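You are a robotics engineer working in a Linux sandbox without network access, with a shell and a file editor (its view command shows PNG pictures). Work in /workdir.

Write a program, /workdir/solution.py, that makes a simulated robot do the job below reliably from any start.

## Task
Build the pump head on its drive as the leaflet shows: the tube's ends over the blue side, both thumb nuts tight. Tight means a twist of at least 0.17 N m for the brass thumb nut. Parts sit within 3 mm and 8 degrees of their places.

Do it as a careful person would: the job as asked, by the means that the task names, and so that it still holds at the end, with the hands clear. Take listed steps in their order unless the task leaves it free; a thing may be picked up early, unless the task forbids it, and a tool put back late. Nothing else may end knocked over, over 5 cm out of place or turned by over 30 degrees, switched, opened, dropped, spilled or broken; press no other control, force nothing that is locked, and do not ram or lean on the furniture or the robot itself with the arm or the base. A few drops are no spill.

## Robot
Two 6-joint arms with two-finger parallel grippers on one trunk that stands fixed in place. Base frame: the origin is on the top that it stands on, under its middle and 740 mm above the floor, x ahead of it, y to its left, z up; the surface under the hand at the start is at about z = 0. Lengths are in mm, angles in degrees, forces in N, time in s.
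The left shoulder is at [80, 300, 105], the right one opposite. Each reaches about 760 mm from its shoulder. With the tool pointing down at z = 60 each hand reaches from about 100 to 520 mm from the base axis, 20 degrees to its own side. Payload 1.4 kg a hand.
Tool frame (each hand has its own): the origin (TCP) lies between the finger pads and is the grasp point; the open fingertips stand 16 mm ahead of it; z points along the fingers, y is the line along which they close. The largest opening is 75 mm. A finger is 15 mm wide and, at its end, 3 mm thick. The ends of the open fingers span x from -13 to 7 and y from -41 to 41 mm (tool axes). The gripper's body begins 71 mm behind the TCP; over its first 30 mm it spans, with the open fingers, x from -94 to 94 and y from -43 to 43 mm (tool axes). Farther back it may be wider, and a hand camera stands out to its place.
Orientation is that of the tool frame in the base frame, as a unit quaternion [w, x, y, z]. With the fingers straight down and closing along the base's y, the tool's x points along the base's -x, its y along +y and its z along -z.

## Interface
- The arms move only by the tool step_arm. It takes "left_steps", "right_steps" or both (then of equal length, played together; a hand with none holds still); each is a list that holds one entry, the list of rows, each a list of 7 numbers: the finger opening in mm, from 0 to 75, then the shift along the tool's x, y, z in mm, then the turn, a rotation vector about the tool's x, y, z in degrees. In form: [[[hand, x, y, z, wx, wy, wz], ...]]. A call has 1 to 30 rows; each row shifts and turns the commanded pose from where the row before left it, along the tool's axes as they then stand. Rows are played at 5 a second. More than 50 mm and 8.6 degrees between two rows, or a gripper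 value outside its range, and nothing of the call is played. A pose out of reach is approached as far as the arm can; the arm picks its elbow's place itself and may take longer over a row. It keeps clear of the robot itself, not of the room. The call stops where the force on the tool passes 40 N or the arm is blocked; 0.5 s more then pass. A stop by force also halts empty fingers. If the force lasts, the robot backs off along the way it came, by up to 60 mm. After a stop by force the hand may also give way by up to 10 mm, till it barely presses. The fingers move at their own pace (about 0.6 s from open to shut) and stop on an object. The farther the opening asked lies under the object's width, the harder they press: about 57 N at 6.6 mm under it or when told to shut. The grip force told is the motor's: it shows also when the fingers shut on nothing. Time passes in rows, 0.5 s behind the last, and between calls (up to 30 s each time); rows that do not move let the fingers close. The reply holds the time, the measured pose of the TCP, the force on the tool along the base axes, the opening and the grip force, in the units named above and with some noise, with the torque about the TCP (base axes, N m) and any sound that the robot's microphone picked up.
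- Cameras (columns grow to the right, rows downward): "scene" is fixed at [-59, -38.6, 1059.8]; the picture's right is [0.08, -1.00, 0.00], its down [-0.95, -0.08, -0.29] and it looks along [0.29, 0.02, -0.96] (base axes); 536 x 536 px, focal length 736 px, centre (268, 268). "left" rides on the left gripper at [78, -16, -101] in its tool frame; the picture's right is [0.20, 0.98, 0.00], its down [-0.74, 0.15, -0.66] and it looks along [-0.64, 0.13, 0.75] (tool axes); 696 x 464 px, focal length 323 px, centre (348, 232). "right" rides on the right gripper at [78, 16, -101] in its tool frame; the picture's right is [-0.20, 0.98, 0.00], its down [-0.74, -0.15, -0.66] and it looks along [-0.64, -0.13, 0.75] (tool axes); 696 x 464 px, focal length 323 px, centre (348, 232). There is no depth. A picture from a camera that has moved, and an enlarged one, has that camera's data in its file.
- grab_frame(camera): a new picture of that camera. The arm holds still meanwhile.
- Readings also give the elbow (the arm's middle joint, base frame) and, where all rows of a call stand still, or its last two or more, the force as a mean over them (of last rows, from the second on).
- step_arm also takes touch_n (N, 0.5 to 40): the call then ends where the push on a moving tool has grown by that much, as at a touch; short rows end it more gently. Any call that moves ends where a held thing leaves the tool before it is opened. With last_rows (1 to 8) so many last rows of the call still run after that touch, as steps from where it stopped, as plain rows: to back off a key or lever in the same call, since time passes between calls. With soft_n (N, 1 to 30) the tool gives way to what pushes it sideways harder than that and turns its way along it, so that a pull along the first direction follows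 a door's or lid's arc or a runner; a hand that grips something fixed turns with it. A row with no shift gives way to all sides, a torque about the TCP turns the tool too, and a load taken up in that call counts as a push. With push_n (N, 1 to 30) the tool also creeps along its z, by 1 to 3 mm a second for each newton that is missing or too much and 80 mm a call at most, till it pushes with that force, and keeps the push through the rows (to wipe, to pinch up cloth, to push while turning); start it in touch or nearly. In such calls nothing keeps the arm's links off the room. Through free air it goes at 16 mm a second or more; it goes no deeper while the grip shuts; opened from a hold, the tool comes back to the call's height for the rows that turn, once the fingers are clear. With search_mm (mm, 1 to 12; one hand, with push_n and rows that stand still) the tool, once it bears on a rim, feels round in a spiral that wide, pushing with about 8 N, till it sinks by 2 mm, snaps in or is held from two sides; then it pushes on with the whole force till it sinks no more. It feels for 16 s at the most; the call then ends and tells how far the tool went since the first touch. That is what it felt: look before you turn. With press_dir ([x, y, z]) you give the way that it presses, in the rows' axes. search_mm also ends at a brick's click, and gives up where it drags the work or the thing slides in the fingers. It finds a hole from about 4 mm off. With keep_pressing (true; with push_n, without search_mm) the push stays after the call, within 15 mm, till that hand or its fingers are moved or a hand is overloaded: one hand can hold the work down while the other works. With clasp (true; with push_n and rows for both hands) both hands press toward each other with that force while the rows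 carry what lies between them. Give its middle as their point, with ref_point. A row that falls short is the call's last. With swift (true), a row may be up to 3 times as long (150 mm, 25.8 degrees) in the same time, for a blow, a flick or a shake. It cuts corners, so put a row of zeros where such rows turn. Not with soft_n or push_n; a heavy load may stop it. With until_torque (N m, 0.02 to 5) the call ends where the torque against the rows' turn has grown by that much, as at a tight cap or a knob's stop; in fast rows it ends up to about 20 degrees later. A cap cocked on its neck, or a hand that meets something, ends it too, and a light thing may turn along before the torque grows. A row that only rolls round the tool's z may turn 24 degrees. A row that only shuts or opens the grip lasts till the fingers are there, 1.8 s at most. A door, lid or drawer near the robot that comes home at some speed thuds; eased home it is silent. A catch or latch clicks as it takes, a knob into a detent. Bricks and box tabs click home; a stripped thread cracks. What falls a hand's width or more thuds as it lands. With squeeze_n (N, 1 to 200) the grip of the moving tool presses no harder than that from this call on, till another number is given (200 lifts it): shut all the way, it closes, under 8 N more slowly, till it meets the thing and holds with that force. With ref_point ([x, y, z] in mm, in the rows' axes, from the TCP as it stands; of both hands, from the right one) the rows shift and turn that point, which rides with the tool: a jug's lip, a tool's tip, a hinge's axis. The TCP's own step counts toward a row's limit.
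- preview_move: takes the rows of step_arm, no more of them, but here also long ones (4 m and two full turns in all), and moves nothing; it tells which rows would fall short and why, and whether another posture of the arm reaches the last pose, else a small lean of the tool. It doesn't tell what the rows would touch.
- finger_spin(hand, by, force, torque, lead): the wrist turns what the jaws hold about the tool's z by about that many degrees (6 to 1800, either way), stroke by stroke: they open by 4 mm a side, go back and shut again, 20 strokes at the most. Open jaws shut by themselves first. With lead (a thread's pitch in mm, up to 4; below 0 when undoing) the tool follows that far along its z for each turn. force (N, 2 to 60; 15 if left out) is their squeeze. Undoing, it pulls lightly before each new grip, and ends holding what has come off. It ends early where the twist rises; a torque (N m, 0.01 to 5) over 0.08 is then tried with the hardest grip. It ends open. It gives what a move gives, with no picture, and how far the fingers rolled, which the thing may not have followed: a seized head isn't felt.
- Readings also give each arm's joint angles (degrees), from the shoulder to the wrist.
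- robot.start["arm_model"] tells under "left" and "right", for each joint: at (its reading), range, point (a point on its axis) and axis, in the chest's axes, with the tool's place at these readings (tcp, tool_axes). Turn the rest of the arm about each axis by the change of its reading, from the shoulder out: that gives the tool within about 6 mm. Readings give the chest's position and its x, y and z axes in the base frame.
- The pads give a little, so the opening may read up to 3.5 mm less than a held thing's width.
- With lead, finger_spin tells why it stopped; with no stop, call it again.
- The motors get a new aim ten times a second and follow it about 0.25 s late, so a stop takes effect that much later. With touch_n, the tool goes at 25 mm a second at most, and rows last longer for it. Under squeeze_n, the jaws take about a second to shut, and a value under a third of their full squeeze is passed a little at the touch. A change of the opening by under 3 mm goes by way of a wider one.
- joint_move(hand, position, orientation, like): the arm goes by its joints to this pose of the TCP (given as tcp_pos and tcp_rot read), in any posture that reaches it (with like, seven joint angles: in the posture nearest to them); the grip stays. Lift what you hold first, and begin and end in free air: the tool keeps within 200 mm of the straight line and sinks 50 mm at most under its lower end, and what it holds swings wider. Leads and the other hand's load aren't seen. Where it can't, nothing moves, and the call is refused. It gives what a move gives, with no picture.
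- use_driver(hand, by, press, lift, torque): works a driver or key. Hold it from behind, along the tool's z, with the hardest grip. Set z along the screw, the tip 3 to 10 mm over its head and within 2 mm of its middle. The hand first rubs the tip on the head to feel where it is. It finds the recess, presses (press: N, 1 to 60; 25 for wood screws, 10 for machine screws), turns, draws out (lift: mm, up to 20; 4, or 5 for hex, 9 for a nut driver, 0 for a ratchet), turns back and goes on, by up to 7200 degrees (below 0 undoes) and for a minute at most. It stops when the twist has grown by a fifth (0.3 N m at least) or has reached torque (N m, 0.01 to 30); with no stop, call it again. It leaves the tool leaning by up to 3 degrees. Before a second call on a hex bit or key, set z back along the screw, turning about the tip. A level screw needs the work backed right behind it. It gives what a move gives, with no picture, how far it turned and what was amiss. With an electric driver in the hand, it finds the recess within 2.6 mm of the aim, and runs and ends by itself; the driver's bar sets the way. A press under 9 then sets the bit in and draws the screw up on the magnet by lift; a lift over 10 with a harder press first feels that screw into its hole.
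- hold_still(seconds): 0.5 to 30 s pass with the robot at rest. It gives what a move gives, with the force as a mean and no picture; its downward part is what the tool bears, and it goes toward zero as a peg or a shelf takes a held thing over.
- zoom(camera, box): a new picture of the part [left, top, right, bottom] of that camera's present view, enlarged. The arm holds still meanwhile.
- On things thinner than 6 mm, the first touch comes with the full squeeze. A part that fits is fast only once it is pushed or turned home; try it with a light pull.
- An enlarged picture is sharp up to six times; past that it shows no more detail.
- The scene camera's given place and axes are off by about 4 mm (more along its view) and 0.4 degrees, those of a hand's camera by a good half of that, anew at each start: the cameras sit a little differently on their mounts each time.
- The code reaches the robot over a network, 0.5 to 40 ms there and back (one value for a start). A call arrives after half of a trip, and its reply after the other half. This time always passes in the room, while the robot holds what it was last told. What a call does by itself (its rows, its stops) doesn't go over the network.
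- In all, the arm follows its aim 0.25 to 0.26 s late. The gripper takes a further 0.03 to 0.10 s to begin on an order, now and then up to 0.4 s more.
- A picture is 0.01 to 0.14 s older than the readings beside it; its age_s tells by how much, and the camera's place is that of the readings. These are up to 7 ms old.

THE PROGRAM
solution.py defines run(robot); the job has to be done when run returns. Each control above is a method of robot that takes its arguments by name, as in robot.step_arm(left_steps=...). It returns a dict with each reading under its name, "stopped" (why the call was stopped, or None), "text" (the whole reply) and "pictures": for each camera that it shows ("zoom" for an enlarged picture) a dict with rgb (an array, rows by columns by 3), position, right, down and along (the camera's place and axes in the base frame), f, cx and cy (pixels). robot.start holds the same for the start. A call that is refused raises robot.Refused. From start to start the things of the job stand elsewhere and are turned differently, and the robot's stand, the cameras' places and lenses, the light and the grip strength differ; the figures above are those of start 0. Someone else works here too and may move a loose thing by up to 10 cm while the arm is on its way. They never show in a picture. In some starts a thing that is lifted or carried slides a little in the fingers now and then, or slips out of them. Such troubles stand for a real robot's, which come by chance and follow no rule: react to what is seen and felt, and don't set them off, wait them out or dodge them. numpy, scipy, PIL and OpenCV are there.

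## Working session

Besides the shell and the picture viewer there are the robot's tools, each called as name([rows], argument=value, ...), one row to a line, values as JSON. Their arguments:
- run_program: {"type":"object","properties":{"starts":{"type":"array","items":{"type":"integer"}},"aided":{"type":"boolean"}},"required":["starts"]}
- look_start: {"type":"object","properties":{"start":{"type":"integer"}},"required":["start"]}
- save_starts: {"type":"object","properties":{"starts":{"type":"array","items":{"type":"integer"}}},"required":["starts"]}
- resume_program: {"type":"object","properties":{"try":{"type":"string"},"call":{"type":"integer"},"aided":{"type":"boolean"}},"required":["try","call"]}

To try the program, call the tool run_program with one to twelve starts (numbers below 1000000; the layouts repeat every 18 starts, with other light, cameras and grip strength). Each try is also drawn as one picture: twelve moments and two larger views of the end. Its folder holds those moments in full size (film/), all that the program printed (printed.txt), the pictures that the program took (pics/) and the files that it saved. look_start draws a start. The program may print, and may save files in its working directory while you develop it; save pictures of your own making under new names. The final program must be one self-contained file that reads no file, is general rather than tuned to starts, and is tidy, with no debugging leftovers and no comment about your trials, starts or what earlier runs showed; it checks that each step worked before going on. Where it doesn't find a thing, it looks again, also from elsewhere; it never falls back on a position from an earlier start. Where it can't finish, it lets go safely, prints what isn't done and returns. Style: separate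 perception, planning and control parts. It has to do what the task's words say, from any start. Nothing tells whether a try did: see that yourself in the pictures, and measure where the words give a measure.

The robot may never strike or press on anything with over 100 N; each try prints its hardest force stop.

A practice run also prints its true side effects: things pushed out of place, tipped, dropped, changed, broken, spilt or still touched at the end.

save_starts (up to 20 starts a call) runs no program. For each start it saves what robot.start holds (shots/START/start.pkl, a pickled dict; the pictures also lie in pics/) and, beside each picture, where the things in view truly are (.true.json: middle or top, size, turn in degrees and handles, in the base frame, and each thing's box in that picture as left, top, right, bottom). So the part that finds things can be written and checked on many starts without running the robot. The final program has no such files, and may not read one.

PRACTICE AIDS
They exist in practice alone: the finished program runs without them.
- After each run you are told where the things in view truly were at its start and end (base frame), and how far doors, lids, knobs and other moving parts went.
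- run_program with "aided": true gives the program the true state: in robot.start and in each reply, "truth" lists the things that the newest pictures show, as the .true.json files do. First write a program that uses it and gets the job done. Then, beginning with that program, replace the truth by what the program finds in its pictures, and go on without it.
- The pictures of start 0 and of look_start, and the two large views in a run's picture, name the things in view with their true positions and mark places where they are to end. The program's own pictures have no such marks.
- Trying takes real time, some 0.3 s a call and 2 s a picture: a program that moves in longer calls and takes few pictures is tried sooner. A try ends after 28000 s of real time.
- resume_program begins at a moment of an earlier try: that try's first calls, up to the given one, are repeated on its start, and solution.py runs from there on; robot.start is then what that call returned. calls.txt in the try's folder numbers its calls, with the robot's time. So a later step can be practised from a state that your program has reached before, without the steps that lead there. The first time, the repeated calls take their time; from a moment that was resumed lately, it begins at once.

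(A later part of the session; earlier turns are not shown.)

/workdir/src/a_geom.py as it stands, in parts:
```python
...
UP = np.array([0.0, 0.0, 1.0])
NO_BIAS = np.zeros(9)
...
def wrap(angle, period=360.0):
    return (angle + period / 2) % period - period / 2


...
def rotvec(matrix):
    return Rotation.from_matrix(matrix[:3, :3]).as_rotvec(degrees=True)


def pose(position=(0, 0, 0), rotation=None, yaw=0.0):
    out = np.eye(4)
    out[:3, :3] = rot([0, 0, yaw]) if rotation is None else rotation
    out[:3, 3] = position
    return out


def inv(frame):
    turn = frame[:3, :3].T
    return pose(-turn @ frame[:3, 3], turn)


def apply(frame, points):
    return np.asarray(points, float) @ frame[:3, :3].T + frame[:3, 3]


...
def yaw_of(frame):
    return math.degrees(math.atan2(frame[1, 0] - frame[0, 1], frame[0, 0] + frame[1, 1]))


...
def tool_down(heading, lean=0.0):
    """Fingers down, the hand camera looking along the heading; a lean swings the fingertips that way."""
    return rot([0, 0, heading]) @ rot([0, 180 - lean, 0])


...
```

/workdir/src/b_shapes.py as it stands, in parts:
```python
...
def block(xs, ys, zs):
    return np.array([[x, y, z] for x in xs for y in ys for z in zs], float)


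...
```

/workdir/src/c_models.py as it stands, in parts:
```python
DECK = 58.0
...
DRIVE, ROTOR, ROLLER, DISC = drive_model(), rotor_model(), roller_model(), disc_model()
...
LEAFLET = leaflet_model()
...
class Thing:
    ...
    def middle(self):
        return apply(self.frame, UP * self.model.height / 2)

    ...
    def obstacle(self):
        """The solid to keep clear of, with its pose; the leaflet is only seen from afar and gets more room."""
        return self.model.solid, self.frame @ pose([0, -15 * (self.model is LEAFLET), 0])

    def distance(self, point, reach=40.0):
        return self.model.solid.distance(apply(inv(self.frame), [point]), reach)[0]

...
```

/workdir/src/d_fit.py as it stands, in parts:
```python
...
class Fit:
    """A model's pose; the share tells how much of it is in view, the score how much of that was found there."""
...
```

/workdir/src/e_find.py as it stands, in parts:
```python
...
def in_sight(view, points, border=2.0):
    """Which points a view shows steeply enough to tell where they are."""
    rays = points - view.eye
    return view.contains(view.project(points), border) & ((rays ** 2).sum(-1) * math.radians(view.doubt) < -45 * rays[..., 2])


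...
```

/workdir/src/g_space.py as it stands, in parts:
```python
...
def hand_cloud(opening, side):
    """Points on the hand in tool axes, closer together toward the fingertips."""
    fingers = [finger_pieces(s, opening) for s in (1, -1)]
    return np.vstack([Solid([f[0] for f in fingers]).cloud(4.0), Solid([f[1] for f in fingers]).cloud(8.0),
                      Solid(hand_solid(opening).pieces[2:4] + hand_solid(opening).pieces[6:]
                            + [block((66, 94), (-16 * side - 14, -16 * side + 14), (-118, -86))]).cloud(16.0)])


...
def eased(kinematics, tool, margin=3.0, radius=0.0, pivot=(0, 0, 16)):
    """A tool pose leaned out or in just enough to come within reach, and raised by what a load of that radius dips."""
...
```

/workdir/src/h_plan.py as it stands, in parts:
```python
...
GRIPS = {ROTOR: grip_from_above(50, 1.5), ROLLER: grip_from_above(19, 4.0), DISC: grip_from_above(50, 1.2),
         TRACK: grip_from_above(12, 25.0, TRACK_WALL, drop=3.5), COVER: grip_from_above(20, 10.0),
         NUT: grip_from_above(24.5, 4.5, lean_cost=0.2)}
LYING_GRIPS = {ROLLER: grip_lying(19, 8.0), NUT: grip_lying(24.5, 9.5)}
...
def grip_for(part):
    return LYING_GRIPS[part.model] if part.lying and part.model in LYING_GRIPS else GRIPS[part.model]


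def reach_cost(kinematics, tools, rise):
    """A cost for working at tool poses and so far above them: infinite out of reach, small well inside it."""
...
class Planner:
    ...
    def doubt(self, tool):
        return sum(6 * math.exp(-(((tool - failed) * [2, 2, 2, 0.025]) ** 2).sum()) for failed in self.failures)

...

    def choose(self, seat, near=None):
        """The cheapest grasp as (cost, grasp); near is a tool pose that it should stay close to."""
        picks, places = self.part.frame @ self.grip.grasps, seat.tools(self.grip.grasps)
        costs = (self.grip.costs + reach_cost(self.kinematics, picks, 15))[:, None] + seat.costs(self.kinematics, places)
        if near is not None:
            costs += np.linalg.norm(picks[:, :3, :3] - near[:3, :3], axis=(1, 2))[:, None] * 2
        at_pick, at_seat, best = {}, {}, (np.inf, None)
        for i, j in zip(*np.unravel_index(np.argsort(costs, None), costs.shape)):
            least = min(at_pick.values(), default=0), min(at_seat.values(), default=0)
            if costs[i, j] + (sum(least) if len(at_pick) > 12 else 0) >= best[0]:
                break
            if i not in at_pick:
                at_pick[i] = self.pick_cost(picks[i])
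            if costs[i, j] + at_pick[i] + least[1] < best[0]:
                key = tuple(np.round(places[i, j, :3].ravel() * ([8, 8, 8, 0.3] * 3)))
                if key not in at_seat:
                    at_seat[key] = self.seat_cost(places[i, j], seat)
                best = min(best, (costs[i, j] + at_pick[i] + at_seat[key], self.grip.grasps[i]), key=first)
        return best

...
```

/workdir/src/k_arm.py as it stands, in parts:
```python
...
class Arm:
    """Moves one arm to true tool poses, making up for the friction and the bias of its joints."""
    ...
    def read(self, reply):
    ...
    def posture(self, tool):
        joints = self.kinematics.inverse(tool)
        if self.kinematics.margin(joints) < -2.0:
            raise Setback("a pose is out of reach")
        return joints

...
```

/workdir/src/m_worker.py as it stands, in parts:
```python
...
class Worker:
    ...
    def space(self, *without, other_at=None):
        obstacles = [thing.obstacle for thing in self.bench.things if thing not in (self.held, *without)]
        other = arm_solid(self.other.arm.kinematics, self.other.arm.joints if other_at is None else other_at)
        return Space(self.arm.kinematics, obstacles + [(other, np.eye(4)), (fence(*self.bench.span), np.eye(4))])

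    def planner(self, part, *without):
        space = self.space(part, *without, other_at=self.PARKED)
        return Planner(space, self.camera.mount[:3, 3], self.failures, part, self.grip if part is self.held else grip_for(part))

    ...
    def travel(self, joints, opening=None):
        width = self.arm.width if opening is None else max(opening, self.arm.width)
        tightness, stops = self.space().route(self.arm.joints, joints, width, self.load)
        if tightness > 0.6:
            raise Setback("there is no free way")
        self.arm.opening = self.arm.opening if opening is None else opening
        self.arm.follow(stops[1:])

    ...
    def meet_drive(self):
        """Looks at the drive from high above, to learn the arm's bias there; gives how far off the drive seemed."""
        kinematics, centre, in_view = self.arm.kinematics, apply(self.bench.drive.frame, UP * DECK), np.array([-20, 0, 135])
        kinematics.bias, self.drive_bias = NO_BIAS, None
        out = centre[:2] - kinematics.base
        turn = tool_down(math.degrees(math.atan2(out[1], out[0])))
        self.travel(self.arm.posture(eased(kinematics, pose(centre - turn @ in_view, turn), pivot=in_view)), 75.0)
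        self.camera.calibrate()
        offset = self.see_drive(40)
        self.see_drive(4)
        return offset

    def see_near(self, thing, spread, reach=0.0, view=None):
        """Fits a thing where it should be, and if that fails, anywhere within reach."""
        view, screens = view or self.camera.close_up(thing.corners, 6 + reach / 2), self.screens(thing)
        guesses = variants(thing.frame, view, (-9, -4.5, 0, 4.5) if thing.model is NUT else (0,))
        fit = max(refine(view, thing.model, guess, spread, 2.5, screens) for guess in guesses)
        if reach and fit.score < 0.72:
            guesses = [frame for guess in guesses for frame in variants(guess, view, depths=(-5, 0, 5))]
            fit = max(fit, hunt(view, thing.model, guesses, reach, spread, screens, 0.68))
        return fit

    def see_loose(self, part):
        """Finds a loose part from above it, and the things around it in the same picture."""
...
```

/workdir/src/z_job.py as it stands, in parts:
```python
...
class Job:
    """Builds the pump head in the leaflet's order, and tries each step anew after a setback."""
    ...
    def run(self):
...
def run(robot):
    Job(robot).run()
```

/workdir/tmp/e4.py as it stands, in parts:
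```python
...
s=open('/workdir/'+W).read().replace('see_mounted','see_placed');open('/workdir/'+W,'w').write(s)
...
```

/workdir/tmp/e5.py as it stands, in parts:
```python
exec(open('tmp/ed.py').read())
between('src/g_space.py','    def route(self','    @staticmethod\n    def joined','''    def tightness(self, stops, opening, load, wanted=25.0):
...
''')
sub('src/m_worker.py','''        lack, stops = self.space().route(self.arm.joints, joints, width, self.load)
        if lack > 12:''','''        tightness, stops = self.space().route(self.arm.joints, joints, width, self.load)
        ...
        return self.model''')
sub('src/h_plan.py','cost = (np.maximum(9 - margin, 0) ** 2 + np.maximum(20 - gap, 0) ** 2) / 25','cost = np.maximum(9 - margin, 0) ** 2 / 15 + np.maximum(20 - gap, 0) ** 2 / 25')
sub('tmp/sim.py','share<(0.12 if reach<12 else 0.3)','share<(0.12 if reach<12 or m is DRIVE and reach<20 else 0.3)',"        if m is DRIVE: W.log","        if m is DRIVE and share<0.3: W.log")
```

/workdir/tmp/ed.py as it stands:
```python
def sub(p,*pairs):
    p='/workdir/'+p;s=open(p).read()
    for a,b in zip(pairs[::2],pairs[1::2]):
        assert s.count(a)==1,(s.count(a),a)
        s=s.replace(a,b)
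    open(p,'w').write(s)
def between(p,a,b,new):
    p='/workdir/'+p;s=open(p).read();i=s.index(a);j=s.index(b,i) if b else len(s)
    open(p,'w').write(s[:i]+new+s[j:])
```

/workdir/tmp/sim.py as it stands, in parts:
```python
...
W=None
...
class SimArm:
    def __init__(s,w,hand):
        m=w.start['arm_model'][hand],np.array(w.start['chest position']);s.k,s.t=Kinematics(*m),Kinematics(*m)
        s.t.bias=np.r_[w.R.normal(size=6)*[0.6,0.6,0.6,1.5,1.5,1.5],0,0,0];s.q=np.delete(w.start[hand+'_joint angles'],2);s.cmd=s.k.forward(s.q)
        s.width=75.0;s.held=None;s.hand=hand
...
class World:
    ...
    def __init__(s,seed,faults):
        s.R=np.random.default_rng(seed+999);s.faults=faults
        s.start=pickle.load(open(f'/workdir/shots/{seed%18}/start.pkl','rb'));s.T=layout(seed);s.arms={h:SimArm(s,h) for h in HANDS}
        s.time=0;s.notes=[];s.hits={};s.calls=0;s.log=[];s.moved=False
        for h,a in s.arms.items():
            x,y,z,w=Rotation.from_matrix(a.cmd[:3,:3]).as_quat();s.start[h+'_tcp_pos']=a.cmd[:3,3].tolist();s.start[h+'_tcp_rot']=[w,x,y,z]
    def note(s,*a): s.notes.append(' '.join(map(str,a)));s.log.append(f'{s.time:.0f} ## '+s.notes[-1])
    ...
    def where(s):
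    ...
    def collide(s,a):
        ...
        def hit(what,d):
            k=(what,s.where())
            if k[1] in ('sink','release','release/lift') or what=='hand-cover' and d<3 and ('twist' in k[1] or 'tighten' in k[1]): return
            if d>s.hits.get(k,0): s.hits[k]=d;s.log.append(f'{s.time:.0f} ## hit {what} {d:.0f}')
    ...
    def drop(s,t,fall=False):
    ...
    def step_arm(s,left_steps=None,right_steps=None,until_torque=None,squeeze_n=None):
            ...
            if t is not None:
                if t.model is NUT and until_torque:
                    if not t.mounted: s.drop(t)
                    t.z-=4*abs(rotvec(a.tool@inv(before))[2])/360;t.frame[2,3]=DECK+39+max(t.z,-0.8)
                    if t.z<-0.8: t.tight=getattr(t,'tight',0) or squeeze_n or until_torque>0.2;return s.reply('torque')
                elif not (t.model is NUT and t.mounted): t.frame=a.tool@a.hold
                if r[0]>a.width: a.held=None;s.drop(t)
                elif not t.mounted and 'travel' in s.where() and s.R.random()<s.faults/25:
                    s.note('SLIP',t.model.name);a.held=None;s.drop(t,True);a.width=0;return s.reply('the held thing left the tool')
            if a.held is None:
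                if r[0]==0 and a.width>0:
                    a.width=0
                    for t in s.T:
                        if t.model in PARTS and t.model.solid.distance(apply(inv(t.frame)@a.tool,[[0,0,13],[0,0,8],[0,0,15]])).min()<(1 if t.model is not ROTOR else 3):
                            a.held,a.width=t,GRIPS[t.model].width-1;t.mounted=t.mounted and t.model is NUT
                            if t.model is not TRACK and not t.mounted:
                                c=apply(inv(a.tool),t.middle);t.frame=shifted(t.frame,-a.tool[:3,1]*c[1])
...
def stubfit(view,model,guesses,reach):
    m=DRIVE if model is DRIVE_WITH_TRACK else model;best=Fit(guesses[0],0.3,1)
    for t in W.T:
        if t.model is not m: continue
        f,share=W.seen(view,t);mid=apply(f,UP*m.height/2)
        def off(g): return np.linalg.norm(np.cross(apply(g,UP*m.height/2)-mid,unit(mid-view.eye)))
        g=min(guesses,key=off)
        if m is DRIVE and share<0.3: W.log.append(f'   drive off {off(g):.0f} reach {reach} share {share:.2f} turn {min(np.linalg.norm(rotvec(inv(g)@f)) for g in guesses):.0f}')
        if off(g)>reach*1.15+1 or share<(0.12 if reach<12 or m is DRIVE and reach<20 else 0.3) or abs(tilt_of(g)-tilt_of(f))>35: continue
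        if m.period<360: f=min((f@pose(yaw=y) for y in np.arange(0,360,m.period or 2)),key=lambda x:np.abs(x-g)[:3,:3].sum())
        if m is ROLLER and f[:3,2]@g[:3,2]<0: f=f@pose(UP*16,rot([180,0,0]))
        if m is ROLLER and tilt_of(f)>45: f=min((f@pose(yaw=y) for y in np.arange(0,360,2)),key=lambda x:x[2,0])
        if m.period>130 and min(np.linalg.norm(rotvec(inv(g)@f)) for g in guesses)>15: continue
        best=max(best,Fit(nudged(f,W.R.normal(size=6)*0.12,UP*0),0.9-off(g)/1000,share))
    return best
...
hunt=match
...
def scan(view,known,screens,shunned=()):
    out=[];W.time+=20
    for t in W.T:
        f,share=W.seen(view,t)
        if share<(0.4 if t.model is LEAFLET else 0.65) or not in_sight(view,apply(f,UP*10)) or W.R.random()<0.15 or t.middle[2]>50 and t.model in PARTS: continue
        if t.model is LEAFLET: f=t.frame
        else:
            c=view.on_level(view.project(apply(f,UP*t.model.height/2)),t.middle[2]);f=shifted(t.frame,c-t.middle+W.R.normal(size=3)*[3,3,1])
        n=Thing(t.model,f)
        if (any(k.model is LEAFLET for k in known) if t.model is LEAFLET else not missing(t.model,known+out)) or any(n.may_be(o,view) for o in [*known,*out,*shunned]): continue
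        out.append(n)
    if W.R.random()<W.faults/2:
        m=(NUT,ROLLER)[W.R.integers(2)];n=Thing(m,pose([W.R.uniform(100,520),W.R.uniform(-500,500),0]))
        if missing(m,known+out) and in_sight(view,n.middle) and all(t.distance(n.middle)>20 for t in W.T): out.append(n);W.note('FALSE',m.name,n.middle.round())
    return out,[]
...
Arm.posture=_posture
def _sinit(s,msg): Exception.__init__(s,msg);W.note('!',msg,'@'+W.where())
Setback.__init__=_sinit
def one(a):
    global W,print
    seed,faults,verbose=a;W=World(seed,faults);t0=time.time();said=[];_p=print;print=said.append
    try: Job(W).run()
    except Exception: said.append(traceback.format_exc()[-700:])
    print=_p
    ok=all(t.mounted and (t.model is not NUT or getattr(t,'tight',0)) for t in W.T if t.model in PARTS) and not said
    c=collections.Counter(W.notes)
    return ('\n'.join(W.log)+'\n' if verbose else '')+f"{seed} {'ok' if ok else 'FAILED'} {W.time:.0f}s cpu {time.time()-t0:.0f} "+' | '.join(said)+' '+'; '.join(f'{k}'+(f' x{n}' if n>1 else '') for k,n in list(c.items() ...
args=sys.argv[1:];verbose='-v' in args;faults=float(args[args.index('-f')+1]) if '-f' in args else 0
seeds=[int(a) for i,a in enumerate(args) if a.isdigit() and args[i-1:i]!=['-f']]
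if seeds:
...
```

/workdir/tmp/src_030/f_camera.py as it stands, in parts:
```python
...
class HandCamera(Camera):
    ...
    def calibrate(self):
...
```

```bash
cd /workdir && export OMP_NUM_THREADS=1 OPENBLAS_NUM_THREADS=1 && python3 - <<'E'
exec(open('tmp/ed.py').read())
sub('src/m_worker.py','''        """Fits a thing where it should be, and if that fails, anywhere within reach."""''','''        """Fits a thing where it should be, and if that fails, anywhere within reach; of turns that look alike, the least."""''',
'''            fit = max(fit, hunt(view, thing.model, guesses, reach, spread, screens, 0.68))
        return fit
''','''            fit = max(fit, hunt(view, thing.model, guesses, reach, spread, screens, 0.68))
        turn = yaw_of(inv(thing.frame) @ fit.frame)
        return Fit(fit.frame @ pose(yaw=wrap(turn, thing.model.period or 1e-3) - turn), fit.score, fit.share)
''')
E
grep -h "see_held" runs/030_start60/trace.txt | tail -12 | cut -c1-150; grep -h -E "see_work" runs/030_start60/trace.txt | tail -8 | cut -c1-100
time timeout 560 python3 tmp/sim.py 0 2 3 5 10 15 106 108 $(seq 113 126) 2>&1 | sed 's/\[hand-cover  2\]//' | cut -c1-500
```

```text
 270   350s     r see_held -> hold [ 3.13 -0.07 27.43] axis [-10.16   0.22 -56.39] width 18.5
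 273   356s       r see_held -> hold [ 3.17 -0.1  27.31] axis [-10.17   0.19 -56.39] width 18.5
 279   362s       r see_held -> hold [ 3.15 -0.17 27.36] axis [-10.21   0.12 -56.38] width 18.5
 288   373s       r see_held -> hold [ 3.17 -0.11 27.32] axis [-10.19   0.18 -56.39] width 18.5
 307   399s     l see_held -> hold [ 0.11  0.11 21.03] axis [ -0.36  -0.4  -57.3 ] width 23.5
 310   402s       l see_held -> hold [-0.02  0.08 21.14] axis [  0.13  -0.05 -57.3 ] width 23.5
 316   408s       l see_held -> hold [ 0.01  0.07 21.11] axis [  0.1   -0.03 -57.3 ] width 23.5
 321   413s       l see_held -> hold [-0.1  -0.05 21.08] axis [  0.76   0.68 -57.29] width 23.5
 446   681s     l see_held -> hold [ 1.63  0.01 19.84] axis [ -0.09   0.25 -57.3 ] width 23.8
 449   685s       l see_held -> hold [ 1.76  0.03 19.7 ] axis [ -0.35   0.09 -57.3 ] width 23.8
 455   692s       l see_held -> hold [ 1.71  0.01 19.77] axis [ -0.29   0.27 -57.3 ] width 23.8
 465   704s       l see_held -> hold [ 1.52 -0.32 19.39] axis [  0.24   2.36 -57.25] width 24.0
 279   362s       r see_work -> [-0.1 0.2 12.4] y0.2 t0.6 lag [ 0.01 -0.44  0.68 -0.39  0.09  0.14] 
 288   373s       r see_work -> [0.2 -0.4 4.7] y-0.0 t1.4 lag [-0.1   0.68 -0.12 -0.34 -0.13 -0.09] 
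 310   402s       l see_work -> [1.9 -2.2 34.0] y-173.0 t0.3 lag [-0.23  0.8   0.27 -0.59 -0.4   0.0
 316   408s       l see_work -> [0.9 0.0 8.4] y-172.3 t0.3 lag [-0.2   0.36  0.35 -0.46  0.06 -0.19]
 321   413s       l see_work -> [-0.8 0.2 5.1] y-172.8 t0.5 lag [-0.01  2.41  0.86 -0.86  0.11  0.1 
 449   685s       l see_work -> [-2.6 0.1 30.1] y170.2 t0.8 lag [ 0.33  0.45  0.44 -0.39  0.22 -0.06
 455   692s       l see_work -> [0.2 -0.2 10.2] y-172.3 t1.0 lag [-0.01  0.2   0.3  -0.12  0.19 -0.3
 465   704s       l see_work -> [-0.2 -0.5 5.3] y169.5 t0.4 lag [ 0.08  1.93  1.27 -1.46  0.15  0.21
0 ok 632s cpu 23   
2 ok 569s cpu 36   [hand-housing board pick 2] [hand-housing board pick/lift 2] [hand-cover enter 2] [hand-track twist 5] [hand-track  3] 
3 ok 653s cpu 32   [table leave 4] [table leave/release 4]
5 ok 652s cpu 40   [table leave 12] [table leave/release 12]
10 ok 592s cpu 24   
15 ok 607s cpu 23   [hand-leaflet pick 4] 
106 ok 491s cpu 38   
113 ok 635s cpu 27  ! the roller is not where it was @pick [hand-housing board pick 3]
108 ok 1120s cpu 57  ! no rotor can be found @ [hand-track twist 2] [table leave 2] [table leave/release 2]
114 ok 460s cpu 20   
116 ok 629s cpu 23   
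115 ok 711s cpu 50   [table leave 5] [table leave/release 5] 
118 FAILED 225s cpu 5 Not done: rotor and all after it, because the drive is not where it was. ! the drive is not where it was @meet_drive x7 
117 ok 648s cpu 28   [hand-track twist 2]
120 ok 669s cpu 26   
119 ok 621s cpu 32   [table leave 7] [table leave/release 7]
121 ok 508s cpu 21   
122 ok 769s cpu 28   [hand-nut tighten/twist 2]
123 ok 656s cpu 24  ! the roller is not where it was @pick 
124 ok 666s cpu 25   
125 ok 682s cpu 24   
126 ok 593s cpu 21   
real	5m16.396s
user	10m5.180s
sys	0m14.637s
```

```bash
cd /workdir && export OMP_NUM_THREADS=1 OPENBLAS_NUM_THREADS=1 && python3 - <<'E'
exec(open('tmp/ed.py').read())
sub('tmp/sim.py',"        if m is DRIVE and share<0.3: W.log.append(f'   drive off {off(g):.0f} reach {reach} share {share:.2f} turn {min(np.linalg.norm(rotvec(inv(g)@f)) for g in guesses):.0f}')\n",
"        if off(g)<90 and (share<0.3 or off(g)>reach*1.15+1 and reach>20): W.log.append(f'   {m.name} off {off(g):.0f} reach {reach} share {share:.2f}')\n",
"    try: Job(W).run()","    W.log.append(' '.join(f'{t.model.name}{t.middle.round()}' for t in W.T))\n    try: Job(W).run()")
E
python3 tmp/sim.py -v 118 108 113 123 15 > tmp/s0.txt; grep -E "^(leaflet|drive|[a-z]+\[)" tmp/s0.txt | cut -c1-500; grep -B6 -m1 "drive is not" tmp/s0.txt | cut -c1-200; grep -B6  "## ! the roller is not" tmp/s0.txt | cut -c1-200; grep -B22 -A12 "## ! no rotor" tmp/s0.txt | cut -c1-200;  grep -B4 -m1 "hit hand-leaflet" tmp/s0.txt | cut -c1-200
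```

```text
leaflet[623. 170. 132.] rotor board[299. 404.   7.] housing board[ 322. -134.    8.] disc[325. 352.  18.] drive[190. 204.  51.] track[  92. -101.   17.] cover[ 271. -222.   18.] rotor[237. 385.  22.] nut[474. -83.   8.] nut[109. 129.   8.] roller[424.  97.   8.] roller[ 68. 124.   8.] roller[405. 329.   8.]
leaflet[ 566. -135.  132.] rotor board[325.  96.   8.] housing board[ 309. -383.    8.] disc[361.  51.  18.] drive[ 302. -127.   51.] track[  50. -502.   17.] cover[ 316. -480.   18.] rotor[182. 105.  16.] nut[ 401. -353.   14.] nut[ 141. -435.    8.] roller[117. 128.   8.] roller[426.  41.   8.] roller[229.  81.   8.]
leaflet[601. 144. 132.] rotor board[308. 367.   7.] housing board[ 307. -158.    8.] disc[334. 315.  18.] drive[314. 144.  52.] track[274. -90.  23.] cover[139.  71.  12.] rotor[189. 452.  15.] nut[ 204. -243.   14.] nut[ 258. -270.    8.] roller[282.  56.   8.] roller[471. 431.   8.] roller[333. 250.   8.]
leaflet[559.  82. 132.] rotor board[297. 303.   7.] housing board[ 342. -174.    8.] disc[331. 256.  18.] drive[309.  40.  52.] track[  74. -113.   17.] cover[ 290. -252.   18.] rotor[155. 254.  16.] nut[ 424. -239.   14.] nut[ 386. -261.   14.] roller[103.  68.   8.] roller[259. 218.  14.] roller[266. 175.   8.]
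drive[202. -26.  51.] rotor[442.  77.  16.] roller[373. 303.  14.] roller[209. 111.   8.] roller[376. 359.   8.] disc[367. 169.  18.] track[ 274. -294.   23.] cover[ 390. -381.   20.] nut[367.  21.   8.] nut[394. -62.   8.] housing board[ 328. -291.    8.] rotor board[335. 217.   8.] leaflet[609. -19. 132.]
122 l travel [ -8. -27.  99.  82.  90.  -0.] -> [-10.   0.  95.  85.  90.   0.] [282. 339. 167.]
143 l travel [-10.  -1.  96.  85.  90.  -0.] -> [-10.   0.  95.  85.  90.  55.] [307. 307. 167.]
166 l meet_drive 
166 l travel [-10.  -1.  96.  85.  90.  55.] -> [ 36. -50. 121.  85.  90.  -0.] [130. 249. 172.]
   drive off 15 reach 40 share 0.17
   drive off 15 reach 110 share 0.17
170 ## ! the drive is not where it was @meet_drive
246 r travel [  48.   55.   43.   82.   89. -105.] -> [29.  5. 96. 77. 88. 58.] [ 285. -128.  140.]
266 r travel [ 29.   7. 101.  73.  89.  59.] -> [ -8. -28. 100.  82.  90.   0.] [ 235. -324.  238.]
268 l meet_drive 
268 l travel [ -8. -27.  99.  82.  90.   0.] -> [60. 35. 46. 83. 90. -0.] [274. -72. 181.]
272 l pick roller [456.24  12.86   1.22] yaw 0.8 tilt 0.00 -> Seat [ 315. -136.   66.]
272 l travel [60. 34. 46. 83. 90.  0.] -> [ 38.  39.  63.  55. 103.  38.] [451.  13.  72.]
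276 ## ! the roller is not where it was @pick
--
   roller off 58 reach 36 share 1.00
   roller off 85 reach 36 share 0.00
   roller off 62 reach 36 share 1.00
   roller off 61 reach 36 share 1.00
   roller off 85 reach 4.5 share 0.00
   roller off 83 reach 4 share 0.00
288 ## ! the roller is not where it was @pick
238 r travel [-10.  -1.  96.  85.  90.  55.] -> [-10.  20.  68.  85.  90.   0.] [ 393. -359.  178.]
261 r travel [-10.  19.  67.  85.  90.   0.] -> [ -8. -28. 100.  82.  90.   0.] [ 234. -324.  236.]
263 l travel [ -8. -27.  99.  82.  90.   0.] -> [-10.   0.  95.  85.  90.  55.] [307. 307. 167.]
286 l travel [-10.  -1.  96.  85.  90.  55.] -> [ -8. -28. 100.  82.  90.   0.] [234. 325. 236.]
288 r travel [ -8. -27.  99.  82.  90.   0.] -> [-10.   0.  95.  85.  90.   0.] [ 282. -339.  167.]
310 r travel [-10.  -1.  96.  85.  90.   0.] -> [ -8. -28. 100.  82.  90.   0.] [ 234. -324.  236.]
311 l travel [ -8. -27.  99.  82.  90.   0.] -> [-10.   0.  95.  85.  90. -55.] [294. 378. 167.]
334 l travel [-10.  -1.  96.  85.  90. -55.] -> [-10.  20.  68.  85.  90.   0.] [393. 359. 178.]
356 l travel [-10.  19.  69.  85.  90.  -0.] -> [ -8. -28. 100.  82.  90.   0.] [234. 325. 236.]
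358 r travel [ -8. -27.  99.  82.  90.   0.] -> [15. 20. 68. 85. 90.  0.] [ 387. -212.  178.]
380 r travel [15. 19. 69. 85. 90.  0.] -> [15.  0. 95. 85. 90. 55.] [ 286. -202.  167.]
403 r travel [15.  1. 94. 85. 90. 55.] -> [ -8. -28. 100.  82.  90.   0.] [ 234. -324.  236.]
405 l travel [ -8. -27.  99.  82.  90.  -0.] -> [15.  0. 95. 85. 90. 55.] [286. 202. 167.]
427 l travel [15. -1. 96. 85. 90. 55.] -> [ -8. -28. 100.  82.  90.   0.] [234. 325. 236.]
429 r travel [ -8. -27.  99.  82.  90.   0.] -> [15.  0. 95. 85. 90.  0.] [ 277. -242.  167.]
451 r travel [15. -1. 96. 85. 90.  0.] -> [ -8. -28. 100.  82.  90.   0.] [ 234. -324.  236.]
452 l travel [ -8. -27.  99.  82.  90.   0.] -> [-10.   0.  95.  85.  90.   0.] [282. 339. 167.]
474 l travel [-10.  -1.  96.  85.  90.   0.] -> [ -8. -28. 100.  82.  90.   0.] [234. 325. 236.]
476 r travel [ -8. -27.  99.  82.  90.   0.] -> [ 65.   0.  95.  85.  90. 105.] [140. -28. 167.]
498 r travel [ 65.  -1.  96.  85.  90. 105.] -> [ 15.   0.  95.  85.  90. -55.] [ 305. -272.  167.]
522 r travel [ 15.  -1.  96.  85.  90. -55.] -> [ -8. -28. 100.  82.  90.   0.] [ 234. -324.  236.]
525 l travel [ -8. -27.  99.  82.  90.   0.] -> [ 65.   0.  95.  85.  90. 105.] [140.  28. 167.]
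548 ## ! no rotor can be found @
548 l get_clear 
550 r get_clear 
552 l travel [ 65.  -1.  96.  85.  90. 105.] -> [ -8. -28. 100.  82.  90.   0.] [234. 325. 236.]
554  search ['rotor']
575 l travel [ -8. -27.  99.  82.  90.   0.] -> [-10.  20.  68.  85.  90.  55.] [418. 327. 180.]
597 l travel [-10.  19.  69.  85.  90.  55.] -> [ -8. -28. 100.  82.  90.   0.] [234. 325. 236.]
600 r travel [ -8. -27.  99.  82.  90.  -0.] -> [-10.   0.  95.  85.  90.  55.] [ 306. -307.  167.]
622 r travel [-10.  -1.  96.  85.  90.  55.] -> [-10.  20.  68.  85.  90.   0.] [ 393. -359.  178.]
646 r travel [-10.  19.  67.  85.  90.   0.] -> [ -8. -28. 100.  82.  90.   0.] [ 234. -324.  236.]
648 l travel [ -8. -27.  99.  82.  90.   0.] -> [-10.   0.  95.  85.  90.  55.] [307. 307. 167.]
670 l meet_drive 
670 l travel [-10.  -1.  96.  85.  90.  55.] -> [32.  3. 86. 84. 90. -0.] [283. 163. 190.]
171 l pick rotor [438.54  77.82  -0.27] yaw 171.0 tilt 0.00 -> Seat [201. -25.  57.]
171 l travel [66. 13. 74. 85. 90. -0.] -> [ 32.  51.  44.  84.  90. -15.] [438.  78.  71.]
   rotor board off 6 reach 20 share 0.00
   disc off 4 reach 20 share 0.00
177 ## hit hand-leaflet 2
```

```bash
cd /workdir && export OMP_NUM_THREADS=1 OPENBLAS_NUM_THREADS=1 && cat > tmp/t15.py <<'E'
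import sys;sys.argv=sys.argv[:1]
exec(open('/workdir/tmp/sim.py').read())
_s=Arm.settle
def st(s,goal,*a,**k):
    r=_s(s,goal,*a,**k);a=W.arms[s.hand];L=[t for t in W.T if t.model is LEAFLET][0]
    c=hand_cloud(round(a.width),a.k.side);d=lambda tool,f:L.model.solid.distance(apply(inv(f)@tool,c))
    print(W.where(),'planned',d(goal,L.obstacle[1]).min().round(1),'true',d(a.tool,L.frame).min().round(1),c[d(a.tool,L.frame).argmin()],'err',(a.tool-s.tool)[:3,3].round(1),W.hits)
    if W.time>185: raise SystemExit
    return r
Arm.settle=st
W=World(15,0);Job(W).run()
E
python3 tmp/t15.py
```

```text
pick planned -9.9 true 3.2 [-98.  58. -50.] err [ 0.6 -0.6  0.8] {}
pick planned -9.7 true 3.2 [-98.  58. -50.] err [ 0.6 -0.6  0.8] {}
enter planned 40.0 true 40.0 [-23.5 -31.1  -6. ] err [ 0.9 -1.4  0.4] {('hand-leaflet', 'pick'): np.int64(4)}
```

```bash
cd /workdir && export OMP_NUM_THREADS=1 OPENBLAS_NUM_THREADS=1 && cat > tmp/e6.py <<'E'
exec(open('tmp/ed.py').read())
between('src/m_worker.py','        kinematics, centre, in_view = self.arm','        self.camera.calibrate()\n        offset','''        self.arm.kinematics.bias, self.drive_bias = NO_BIAS, None
        self.target = self.planner(self.bench.drive).overlook()
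        self.travel(self.arm.posture(self.target), 75.0)
''')
sub('src/h_plan.py','''    def choose(self, seat''','''    def overlook(self):
        """A tool pose high above the part, from which the camera sees all of its top."""
        top, in_view = self.part.frame @ pose(UP * DECK), np.array([-20, 0, 135])
        out, points = top[:2, 3] - self.kinematics.base, apply(top, block((-70, 0, 70), (-55, 0, 55), (1,)))
        options = []
        for aside in (0, -40, 40, -80, 80):
            turn = tool_down(math.degrees(math.atan2(out[1], out[0])) + aside)
            tool = eased(self.kinematics, pose(top[:3, 3] - turn @ in_view, turn), pivot=in_view)
            hidden = self.space.hidden(points, apply(tool, self.eye))
            options.append((reach_cost(self.kinematics, tool, 0) + 15 * hidden + abs(aside) / 40 + self.doubt(tool), tool))
        return min(options, key=first)[1]

    def choose(self, seat''',
'and part.model in LYING_GRIPS else GRIPS[part.model]','and part.model in LYING_GRIPS else GRIPS.get(part.model)')
sub('tmp/sim.py','or W.R.random()<0.15 or','or W.R.random()<0.15*(t.model is not LEAFLET) or',"if share<(0.4 if t.model is LEAFLET else 0.65) or not in_sight(view,apply(f,UP*10))","if t.model is not LEAFLET and (share<0.65 or not in_sight(view,apply(f,UP*10)))",
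"            if k[1] in ('sink'","            if what=='table' and 'leave' in k[1] or what in ('hand-cover','hand-track') and d<6 and k[1] in ('','twist','enter','tighten','tighten/twist'): return\n            if k[1] in ('sink'")
E
python3 tmp/e6.py; time timeout 570 python3 tmp/sim.py -f 0.5 118 $(seq 127 146) 2>&1 | cut -c1-700
```

```text
118 FAILED 225s cpu 6 Not done: rotor and all after it, because the drive is not where it was. ! the drive is not where it was @meet_drive x7; MOVED roller [477. 318.   8.] 
127 ok 784s cpu 39  MOVED disc [260.  11.  10.]; ! the disc is not where it was @pick; SLIP disc x2; ! the right arm was stopped on its way: the held thing left the tool @enter/travel x2; ! the disc is not where it was @get_clear x2; ! the left arm was stopped on its way: the held thing left the tool @enter/travel; SLIP cover; ! the cover is not where it was @get_clear 
128 FAILED 1239s cpu 67 Not done: rotor and all after it, because no rotor can be found. SLIP rotor; ! the left arm was stopped on its way: the held thing left the tool @enter/travel; ! the rotor is not where it was @get_clear; ! the rotor is not where it was @pick x4; ! no rotor can be found @ x2 
130 ok 629s cpu 30  SLIP roller; ! the left arm was stopped on its way: the held thing left the tool @enter/travel x2; ! the roller is not where it was @get_clear; SLIP track; ! the track is not where it was @get_clear; SLIP cover; ! the right arm was stopped on its way: the held thing left the tool @enter/travel; ! the cover is not where it was @get_clear 
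131 ok 718s cpu 24  SLIP nut; ! the left arm was stopped on its way: the held thing left the tool @enter/travel; ! the nut is not where it was @get_clear [hand-rotor board pick 2]
132 ok 733s cpu 28  SLIP disc; ! the right arm was stopped on its way: the held thing left the tool @enter/travel; ! the disc is not where it was @get_clear 
129 FAILED 1692s cpu 129 Not done: nuts and all after it, because the nut is out of reach. FALSE nut [412.  58.   8.]; SLIP roller x2; ! the right arm was stopped on its way: the held thing left the tool @enter/travel x4; ! the roller is not where it was @get_clear x2; ! the left arm was stopped on its way: the held thing left the tool @enter/travel; SLIP track; ! the track is not where it was @get_clear; ! the nut is not where it was @pick x7; SLIP nut x2; ! the nut is not where it was @get_clear x2; FALSE nut [429.   1.   8.]; FALSE nut [478. 334.   8.] [hand-drive pick 3] [hand-cover pick 2] [hand-drive get_clear 3] [hand-drive get_clear/lift 2] [hand-cover get_clear/lift 2]
133 ok 664s cpu 25  SLIP nut x2; ! the left arm was stopped on its way: the held thing left the tool @enter/travel x2; ! the nut is not where it was @get_clear x2 
134 FAILED 1390s cpu 53 Not done: nuts and all after it, because the nut is out of reach. ! the nut looks different from each side @pick; SLIP nut; ! the right arm was stopped on its way: the held thing left the tool @leave/travel; ! the nut is not where it was @get_clear; ! the nut is not where it was @ x3; ! the nut is out of reach @ x3; ! no nut can be found @ x2 [hand-track leave/release 2]
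135 FAILED 1682s cpu 94 Not done: rollers and all after it, because the roller is not where it was. SLIP rotor; ! the left arm was stopped on its way: the held thing left the tool @enter/travel; ! the rotor is not where it was @get_clear; SLIP roller; ! the right arm was stopped on its way: the held thing left the tool @enter/travel; ! the roller is not where it was @get_clear; ! the roller is not where it was @pick x5; MOVED disc [342. 157.  10.]; ! no roller can be found @ x2 
136 FAILED 1466s cpu 57 Not done: nuts and all after it, because the nut is not where it was. SLIP roller x2; ! the right arm was stopped on its way: the held thing left the tool @enter/travel x3; ! the roller is not where it was @get_clear x2; SLIP nut; ! the nut is not where it was @get_clear; ! the nut is not where it was @pick x7; FALSE nut [142. 137.   8.]; FALSE nut [195.  37.   8.]; FALSE nut [410.  16.   8.]; FALSE nut [178.  25.   8.]; FALSE nut [518. 484.   8.] [hand-drive pick 15] [hand-track pick 5] [hand-cover pick 2] [hand-disc pick 3] [hand-drive get_clear 15] [hand-track get_clear 4] [hand-drive get_clear/lift 16] [hand-track get_clear/lift 4]
137 ok 872s cpu 43  SLIP rotor x2; ! the left arm was stopped on its way: the held thing left the tool @enter/travel x3; ! the rotor is not where it was @get_clear x2; SLIP nut; ! the nut is not where it was @get_clear 
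139 ok 623s cpu 22   
138 ok 1344s cpu 75  SLIP track x2; ! the right arm was stopped on its way: the held thing left the tool @enter/travel x4; ! the track is not where it was @get_clear x2; ! the left arm was stopped on its way: the held thing left the tool @enter/travel; SLIP cover x2; ! the cover is not where it was @get_clear x2; ! no cover can be found @; SLIP nut x2; ! the nut is not where it was @get_clear x2; MOVED nut [ 258. -148.   14.]; ! the left arm was stopped on its way: the held thing left the tool @leave/travel 
141 ok 762s cpu 47  SLIP roller; ! the left arm was stopped on its way: the held thing left the tool @enter/travel x3; ! the roller is not where it was @get_clear; SLIP nut x2; ! the nut is not where it was @get_clear x2 
140 FAILED 1321s cpu 75 Not done: rollers and all after it, because the roller is not where it was. SLIP roller; ! the left arm was stopped on its way: the held thing left the tool @enter/travel; ! the roller is not where it was @get_clear; ! the roller is not where it was @pick x5; ! no roller can be found @ x2 
142 ok 907s cpu 49  SLIP roller x2; ! the right arm was stopped on its way: the held thing left the tool @enter/travel x5; ! the roller is not where it was @get_clear x2; SLIP disc x2; ! the disc is not where it was @get_clear x2; SLIP nut; ! the nut is not where it was @get_clear [hand-drive pick 9] [hand-drive pick/lift 2]
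143 ok 834s cpu 40  SLIP disc x2; ! the left arm was stopped on its way: the held thing left the tool @enter/travel x3; ! the disc is not where it was @get_clear x2; SLIP track; ! the right arm was stopped on its way: the held thing left the tool @enter/travel; ! the track is not where it was @get_clear; SLIP cover; ! the cover is not where it was @get_clear 
145 ok 530s cpu 25  SLIP rotor; ! the left arm was stopped on its way: the held thing left the tool @enter/travel; ! the rotor is not where it was @get_clear 
144 FAILED 1514s cpu 68 Not done: rollers and all after it, because no roller can be found. SLIP rotor x3; ! the right arm was stopped on its way: the held thing left the tool @enter/travel; ! the rotor is not where it was @get_clear x3; ! the left arm was stopped on its way: the held thing left the tool @enter/travel x5; SLIP roller x3; ! the roller is not where it was @get_clear x3; ! the roller is not where it was @pick x4; ! no roller can be found @ x2 [rotor-drive pick/lift 6] [hand-drive pick 9] [hand-drive get_clear 9] [hand-drive get_clear/lift 12]
146 ok 776s cpu 48  FALSE nut [443. 320.   8.]; SLIP roller; ! the left arm was stopped on its way: the held thing left the tool @enter/travel x2; ! the roller is not where it was @get_clear; SLIP cover; ! the right arm was stopped on its way: the held thing left the tool @enter/travel; ! the cover is not where it was @get_clear; SLIP nut; ! the nut is not where it was @get_clear; ! the nut is not where it was @pick 
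real	8m48.416s
user	16m49.369s
sys	0m24.611s
```

```bash
cd /workdir && export OMP_NUM_THREADS=1 OPENBLAS_NUM_THREADS=1 && python3 - <<'E'
exec(open('tmp/ed.py').read())
sub('tmp/sim.py',"s.note('SLIP',t.model.name);a.held=None;s.drop(t,True);","a.held=None;s.drop(t,True);s.note('SLIP',t.model.name,t.middle.round(),'lying'*t.lying,'drive gap %.0f'%[d for d in s.T if d.model is DRIVE][0].distance(t.middle,99));",
"    return ('\\n'.join(W.log)+'\\n' if verbose else '')+","    open(f'/workdir/tmp/simlog/{seed}.txt','w').write('\\n'.join(W.log)+'\\n')\n    return ('\\n'.join(W.log)+'\\n' if verbose else '')+",
"def _sinit(s,msg): Exception.__init__(s,msg);W.note('!',msg,'@'+W.where())","""def _sinit(s,msg):
    Exception.__init__(s,msg)
    if 'left the tool' not in msg and W.where()!='get_clear': W.note('!',msg,'@'+W.where())""")
E
mkdir -p tmp/simlog; time timeout 570 python3 tmp/sim.py -f 0.5 118 128 129 134 135 136 140 144 2>&1 | cut -c1-420
```

```text
118 FAILED 225s cpu 5 Not done: rotor and all after it, because the drive is not where it was. ! the drive is not where it was @meet_drive x7; MOVED roller [477. 318.   8.] 
128 FAILED 1239s cpu 62 Not done: rotor and all after it, because no rotor can be found. SLIP rotor [446.  28.  15.]  drive gap 28; ! the rotor is not where it was @pick x4; ! no rotor can be found @ x2 
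134 FAILED 1390s cpu 61 Not done: nuts and all after it, because the nut is out of reach. ! the nut looks different from each side @pick; SLIP nut [ 384. -205.   18.] lying drive gap 99; ! the nut is not where it was @ x3; ! the nut is out of reach @ x3; ! no nut can be found @ x2 [hand-track leave/release 2]
129 FAILED 1692s cpu 134 Not done: nuts and all after it, because the nut is out of reach. FALSE nut [412.  58.   8.]; SLIP roller [266. -52.   8.]  drive gap 32; SLIP roller [268. -39.  10.] lying drive gap 21; SLIP track [ 300. -383.   23.]  drive gap 99; ! the nut is not where it was @pick x7; SLIP nut [130. -33.  12.] lying drive gap 32; FALSE nut [429.   1.   8.]; SLIP nut [248. -50.   8.]  drive gap 25; FALSE n
136 FAILED 1466s cpu 64 Not done: nuts and all after it, because the nut is not where it was. SLIP roller [196. 107.   8.]  drive gap 99; SLIP roller [277.  51.  14.]  drive gap 73; SLIP nut [ 360. -159.   12.] lying drive gap 14; ! the nut is not where it was @pick x7; FALSE nut [142. 137.   8.]; FALSE nut [195.  37.   8.]; FALSE nut [410.  16.   8.]; FALSE nut [178.  25.   8.]; FALSE nut [518. 484.   8.] [hand-driv
135 FAILED 1682s cpu 104 Not done: rollers and all after it, because the roller is not where it was. SLIP rotor [300. 196.  22.]  drive gap 99; SLIP roller [405. -44.   8.]  drive gap 14; ! the roller is not where it was @pick x5; MOVED disc [342. 157.  10.]; ! no roller can be found @ x2 
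140 FAILED 1321s cpu 81 Not done: rollers and all after it, because the roller is not where it was. SLIP roller [282. 151.  10.] lying drive gap 19; ! the roller is not where it was @pick x5; ! no roller can be found @ x2 
144 FAILED 1514s cpu 65 Not done: rollers and all after it, because no roller can be found. SLIP rotor [139. -46.  16.]  drive gap 99; SLIP rotor [308.  99.  16.]  drive gap 25; SLIP rotor [306.  92.  16.]  drive gap 26; SLIP roller [128. -17.   8.]  drive gap 86; SLIP roller [421. 190.   8.]  drive gap 91; SLIP roller [272.  45.  10.] lying drive gap 21; ! the roller is not where it was @pick x4; ! no roller can be 
real	4m51.893s
user	9m16.803s
sys	0m12.917s
```

```bash
cd /workdir; for s in 118 128 140; do echo == $s; grep -B9 -m2 "## ! the" tmp/simlog/$s.txt | cut -c1-160; done; echo == 134; grep -B9 -m3 "## ! the" tmp/simlog/134.txt | cut -c1-160; grep -m1 "drive\[" tmp/simlog/128.txt | cut -c1-200
```

```text
== 118
75 r travel [ -8. -27.  99.  82.  90.  -0.] -> [-10.  20.  68.  85.  90.  55.] [ 418. -327.  180.]
98 r travel [-10.  19.  69.  85.  90.  55.] -> [-10.   0.  95.  85.  90.  55.] [ 307. -307.  167.]
119 r travel [-10.   1.  94.  85.  90.  55.] -> [ -8. -28. 100.  82.  90.   0.] [ 235. -325.  236.]
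122 l travel [ -8. -27.  99.  82.  90.  -0.] -> [-10.   0.  95.  85.  90.   0.] [282. 339. 167.]
143 l travel [-10.  -1.  96.  85.  90.  -0.] -> [-10.   0.  95.  85.  90.  55.] [307. 307. 167.]
166 l meet_drive 
166 l travel [-10.  -1.  96.  85.  90.  55.] -> [ 36. -50. 121.  85.  90.  -0.] [130. 249. 172.]
   drive off 15 reach 40 share 0.17
   drive off 15 reach 110 share 0.17
170 ## ! the drive is not where it was @meet_drive
170 l get_clear 
172 r get_clear 
173 l travel [ 36. -50. 121.  85.  90.   0.] -> [ -8. -28. 100.  82.  90.   0.] [235. 325. 236.]
176 l meet_drive 
176 l travel [ -8. -29. 101.  82.  90.   0.] -> [ 37. -48. 120.  85.  90.  -0.] [133. 246. 174.]
   drive off 15 reach 40 share 0.27
   drive off 15 reach 110 share 0.27
178 ## ! the drive is not where it was @meet_drive
== 128
214 l travel [ -8. -27.  99.  82.  90.  -0.] -> [  40.   20.   68.   85.   90. -105.] [388.  70. 191.]
239 l travel [  40.   19.   69.   85.   90. -105.] -> [  15.   20.   68.   85.   90. -105.] [455. 230. 191.]
262 l travel [  15.   19.   69.   85.   90. -105.] -> [ -8. -28. 100.  82.  90.   0.] [236. 322. 243.]
266 r meet_drive 
266 r travel [ -8. -27.  99.  82.  90.   0.] -> [46. 26. 58. 83. 90.  0.] [324. -23. 185.]
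270 r pick rotor [453.8   29.08   0.7 ] yaw -177.6 tilt 0.00 -> Seat [359.  13.  58.]
270 r travel [46. 25. 59. 83. 90.  0.] -> [ 42.  53.  41.  72. 102.  40.] [450.  29.  71.]
   rotor off 0 reach 4.5 share 0.00
   rotor off 0 reach 6 share 0.00
276 ## ! the rotor is not where it was @pick
--
278 r get_clear 
281 r travel [ 42.  49.  51.  66. 102.  40.] -> [ -8. -28. 100.  82.  90.   0.] [ 237. -329.  240.]
285  search ['rotor']
307 r meet_drive 
307 r travel [ -8. -27.  99.  82.  90.   0.] -> [46. 26. 58. 83. 90.  0.] [324. -22. 185.]
310 r pick rotor [447.01  31.67  -0.1 ] yaw -177.6 tilt 0.00 -> Seat [358.  14.  58.]
310 r travel [46. 25. 59. 83. 90.  0.] -> [ 42.  52.  38.  75. 102.  41.] [443.  32.  84.]
   rotor off 0 reach 4.5 share 0.00
   rotor off 0 reach 6 share 0.00
317 ## ! the rotor is not where it was @pick
== 140
   roller off 70 reach 36 share 0.00
   roller off 5 reach 36 share 0.00
   roller off 75 reach 36 share 0.00
   roller off 4 reach 36 share 0.00
   roller off 75 reach 36 share 0.00
   roller off 4 reach 4.5 share 0.00
   roller off 70 reach 4.5 share 0.00
   roller off 4 reach 4 share 0.00
   roller off 68 reach 4 share 0.00
317 ## ! the roller is not where it was @pick
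--
   roller off 59 reach 36 share 0.00
   roller off 2 reach 36 share 0.00
   roller off 63 reach 36 share 0.00
   roller off 3 reach 36 share 0.00
   roller off 64 reach 36 share 0.00
   roller off 2 reach 4.5 share 0.00
   roller off 59 reach 4.5 share 0.00
   roller off 2 reach 4 share 0.00
   roller off 57 reach 4 share 0.00
365 ## ! the roller is not where it was @pick
== 134
434 l enter 
434 l travel [59. 56. 38. 64. 89. -4.] -> [ 38.  -7. 105.  66. 104.  47.] [277. 145. 146.]
458 l tighten 
458 l travel [ 39.  -5. 107.  66. 105.  47.] -> [31.  7. 91. 78. 90. 29.] [281. 146. 147.]
511 l travel [31.  7. 93. 77. 89. 29.] -> [ -8. -28. 100.  82.  90.   0.] [225. 326. 230.]
513 r pick nut [ 339.65 -242.65   -1.48] yaw 51.1 tilt 0.00 -> Spot [155. -60.   0.]
513 r travel [ -8. -27.  99.  82.  90.   0.] -> [ 11.  14. 105.  64.  91.  -2.] [ 340. -243.   56.]
516 r travel [ 11.  13. 104.  65.  91.  -1.] -> [ 17.  19.  98.  66.  91. -26.] [ 366. -225.   56.]
518 r travel [ 16.  18.  99.  66.  91. -26.] -> [ 19.  16. 102.  65.  91. -53.] [ 366. -225.   56.]
520 ## ! the nut looks different from each side @pick
--
532 r pick nut [ 365.73 -224.93   -1.48] yaw 50.7 tilt 0.44 -> Spot [155. -60.   0.]
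532 r travel [56. 38. 42. 81. 89. 77.] -> [ 17.  19.  98.  65.  92. -25.] [ 366. -225.   56.]
543 r put_down 
543 r travel [ 17.  20.  99.  65.  92. -26.] -> [ 68.   9. 112.  62.  92.   2.] [155. -60.  50.]
543 ## SLIP nut [ 384. -205.   18.] lying drive gap 99
543 l get_clear 
545 r get_clear 
547 r travel [ 17.  18.  93.  69.  92. -26.] -> [ -8. -28. 100.  82.  90.   0.] [ 247. -320.  239.]
550  search ['nut']
570 ## ! the nut is not where it was @
570 ## ! the nut is out of reach @
leaflet[589.  74. 132.] rotor board[311. 292.   7.] housing board[ 342. -224.    8.] disc[343. 243.  18.] drive[359.  14.  51.] track[194. -30.  17.] cover[ 235. -204.   18.] rotor[441. 161.  16.] nut
```

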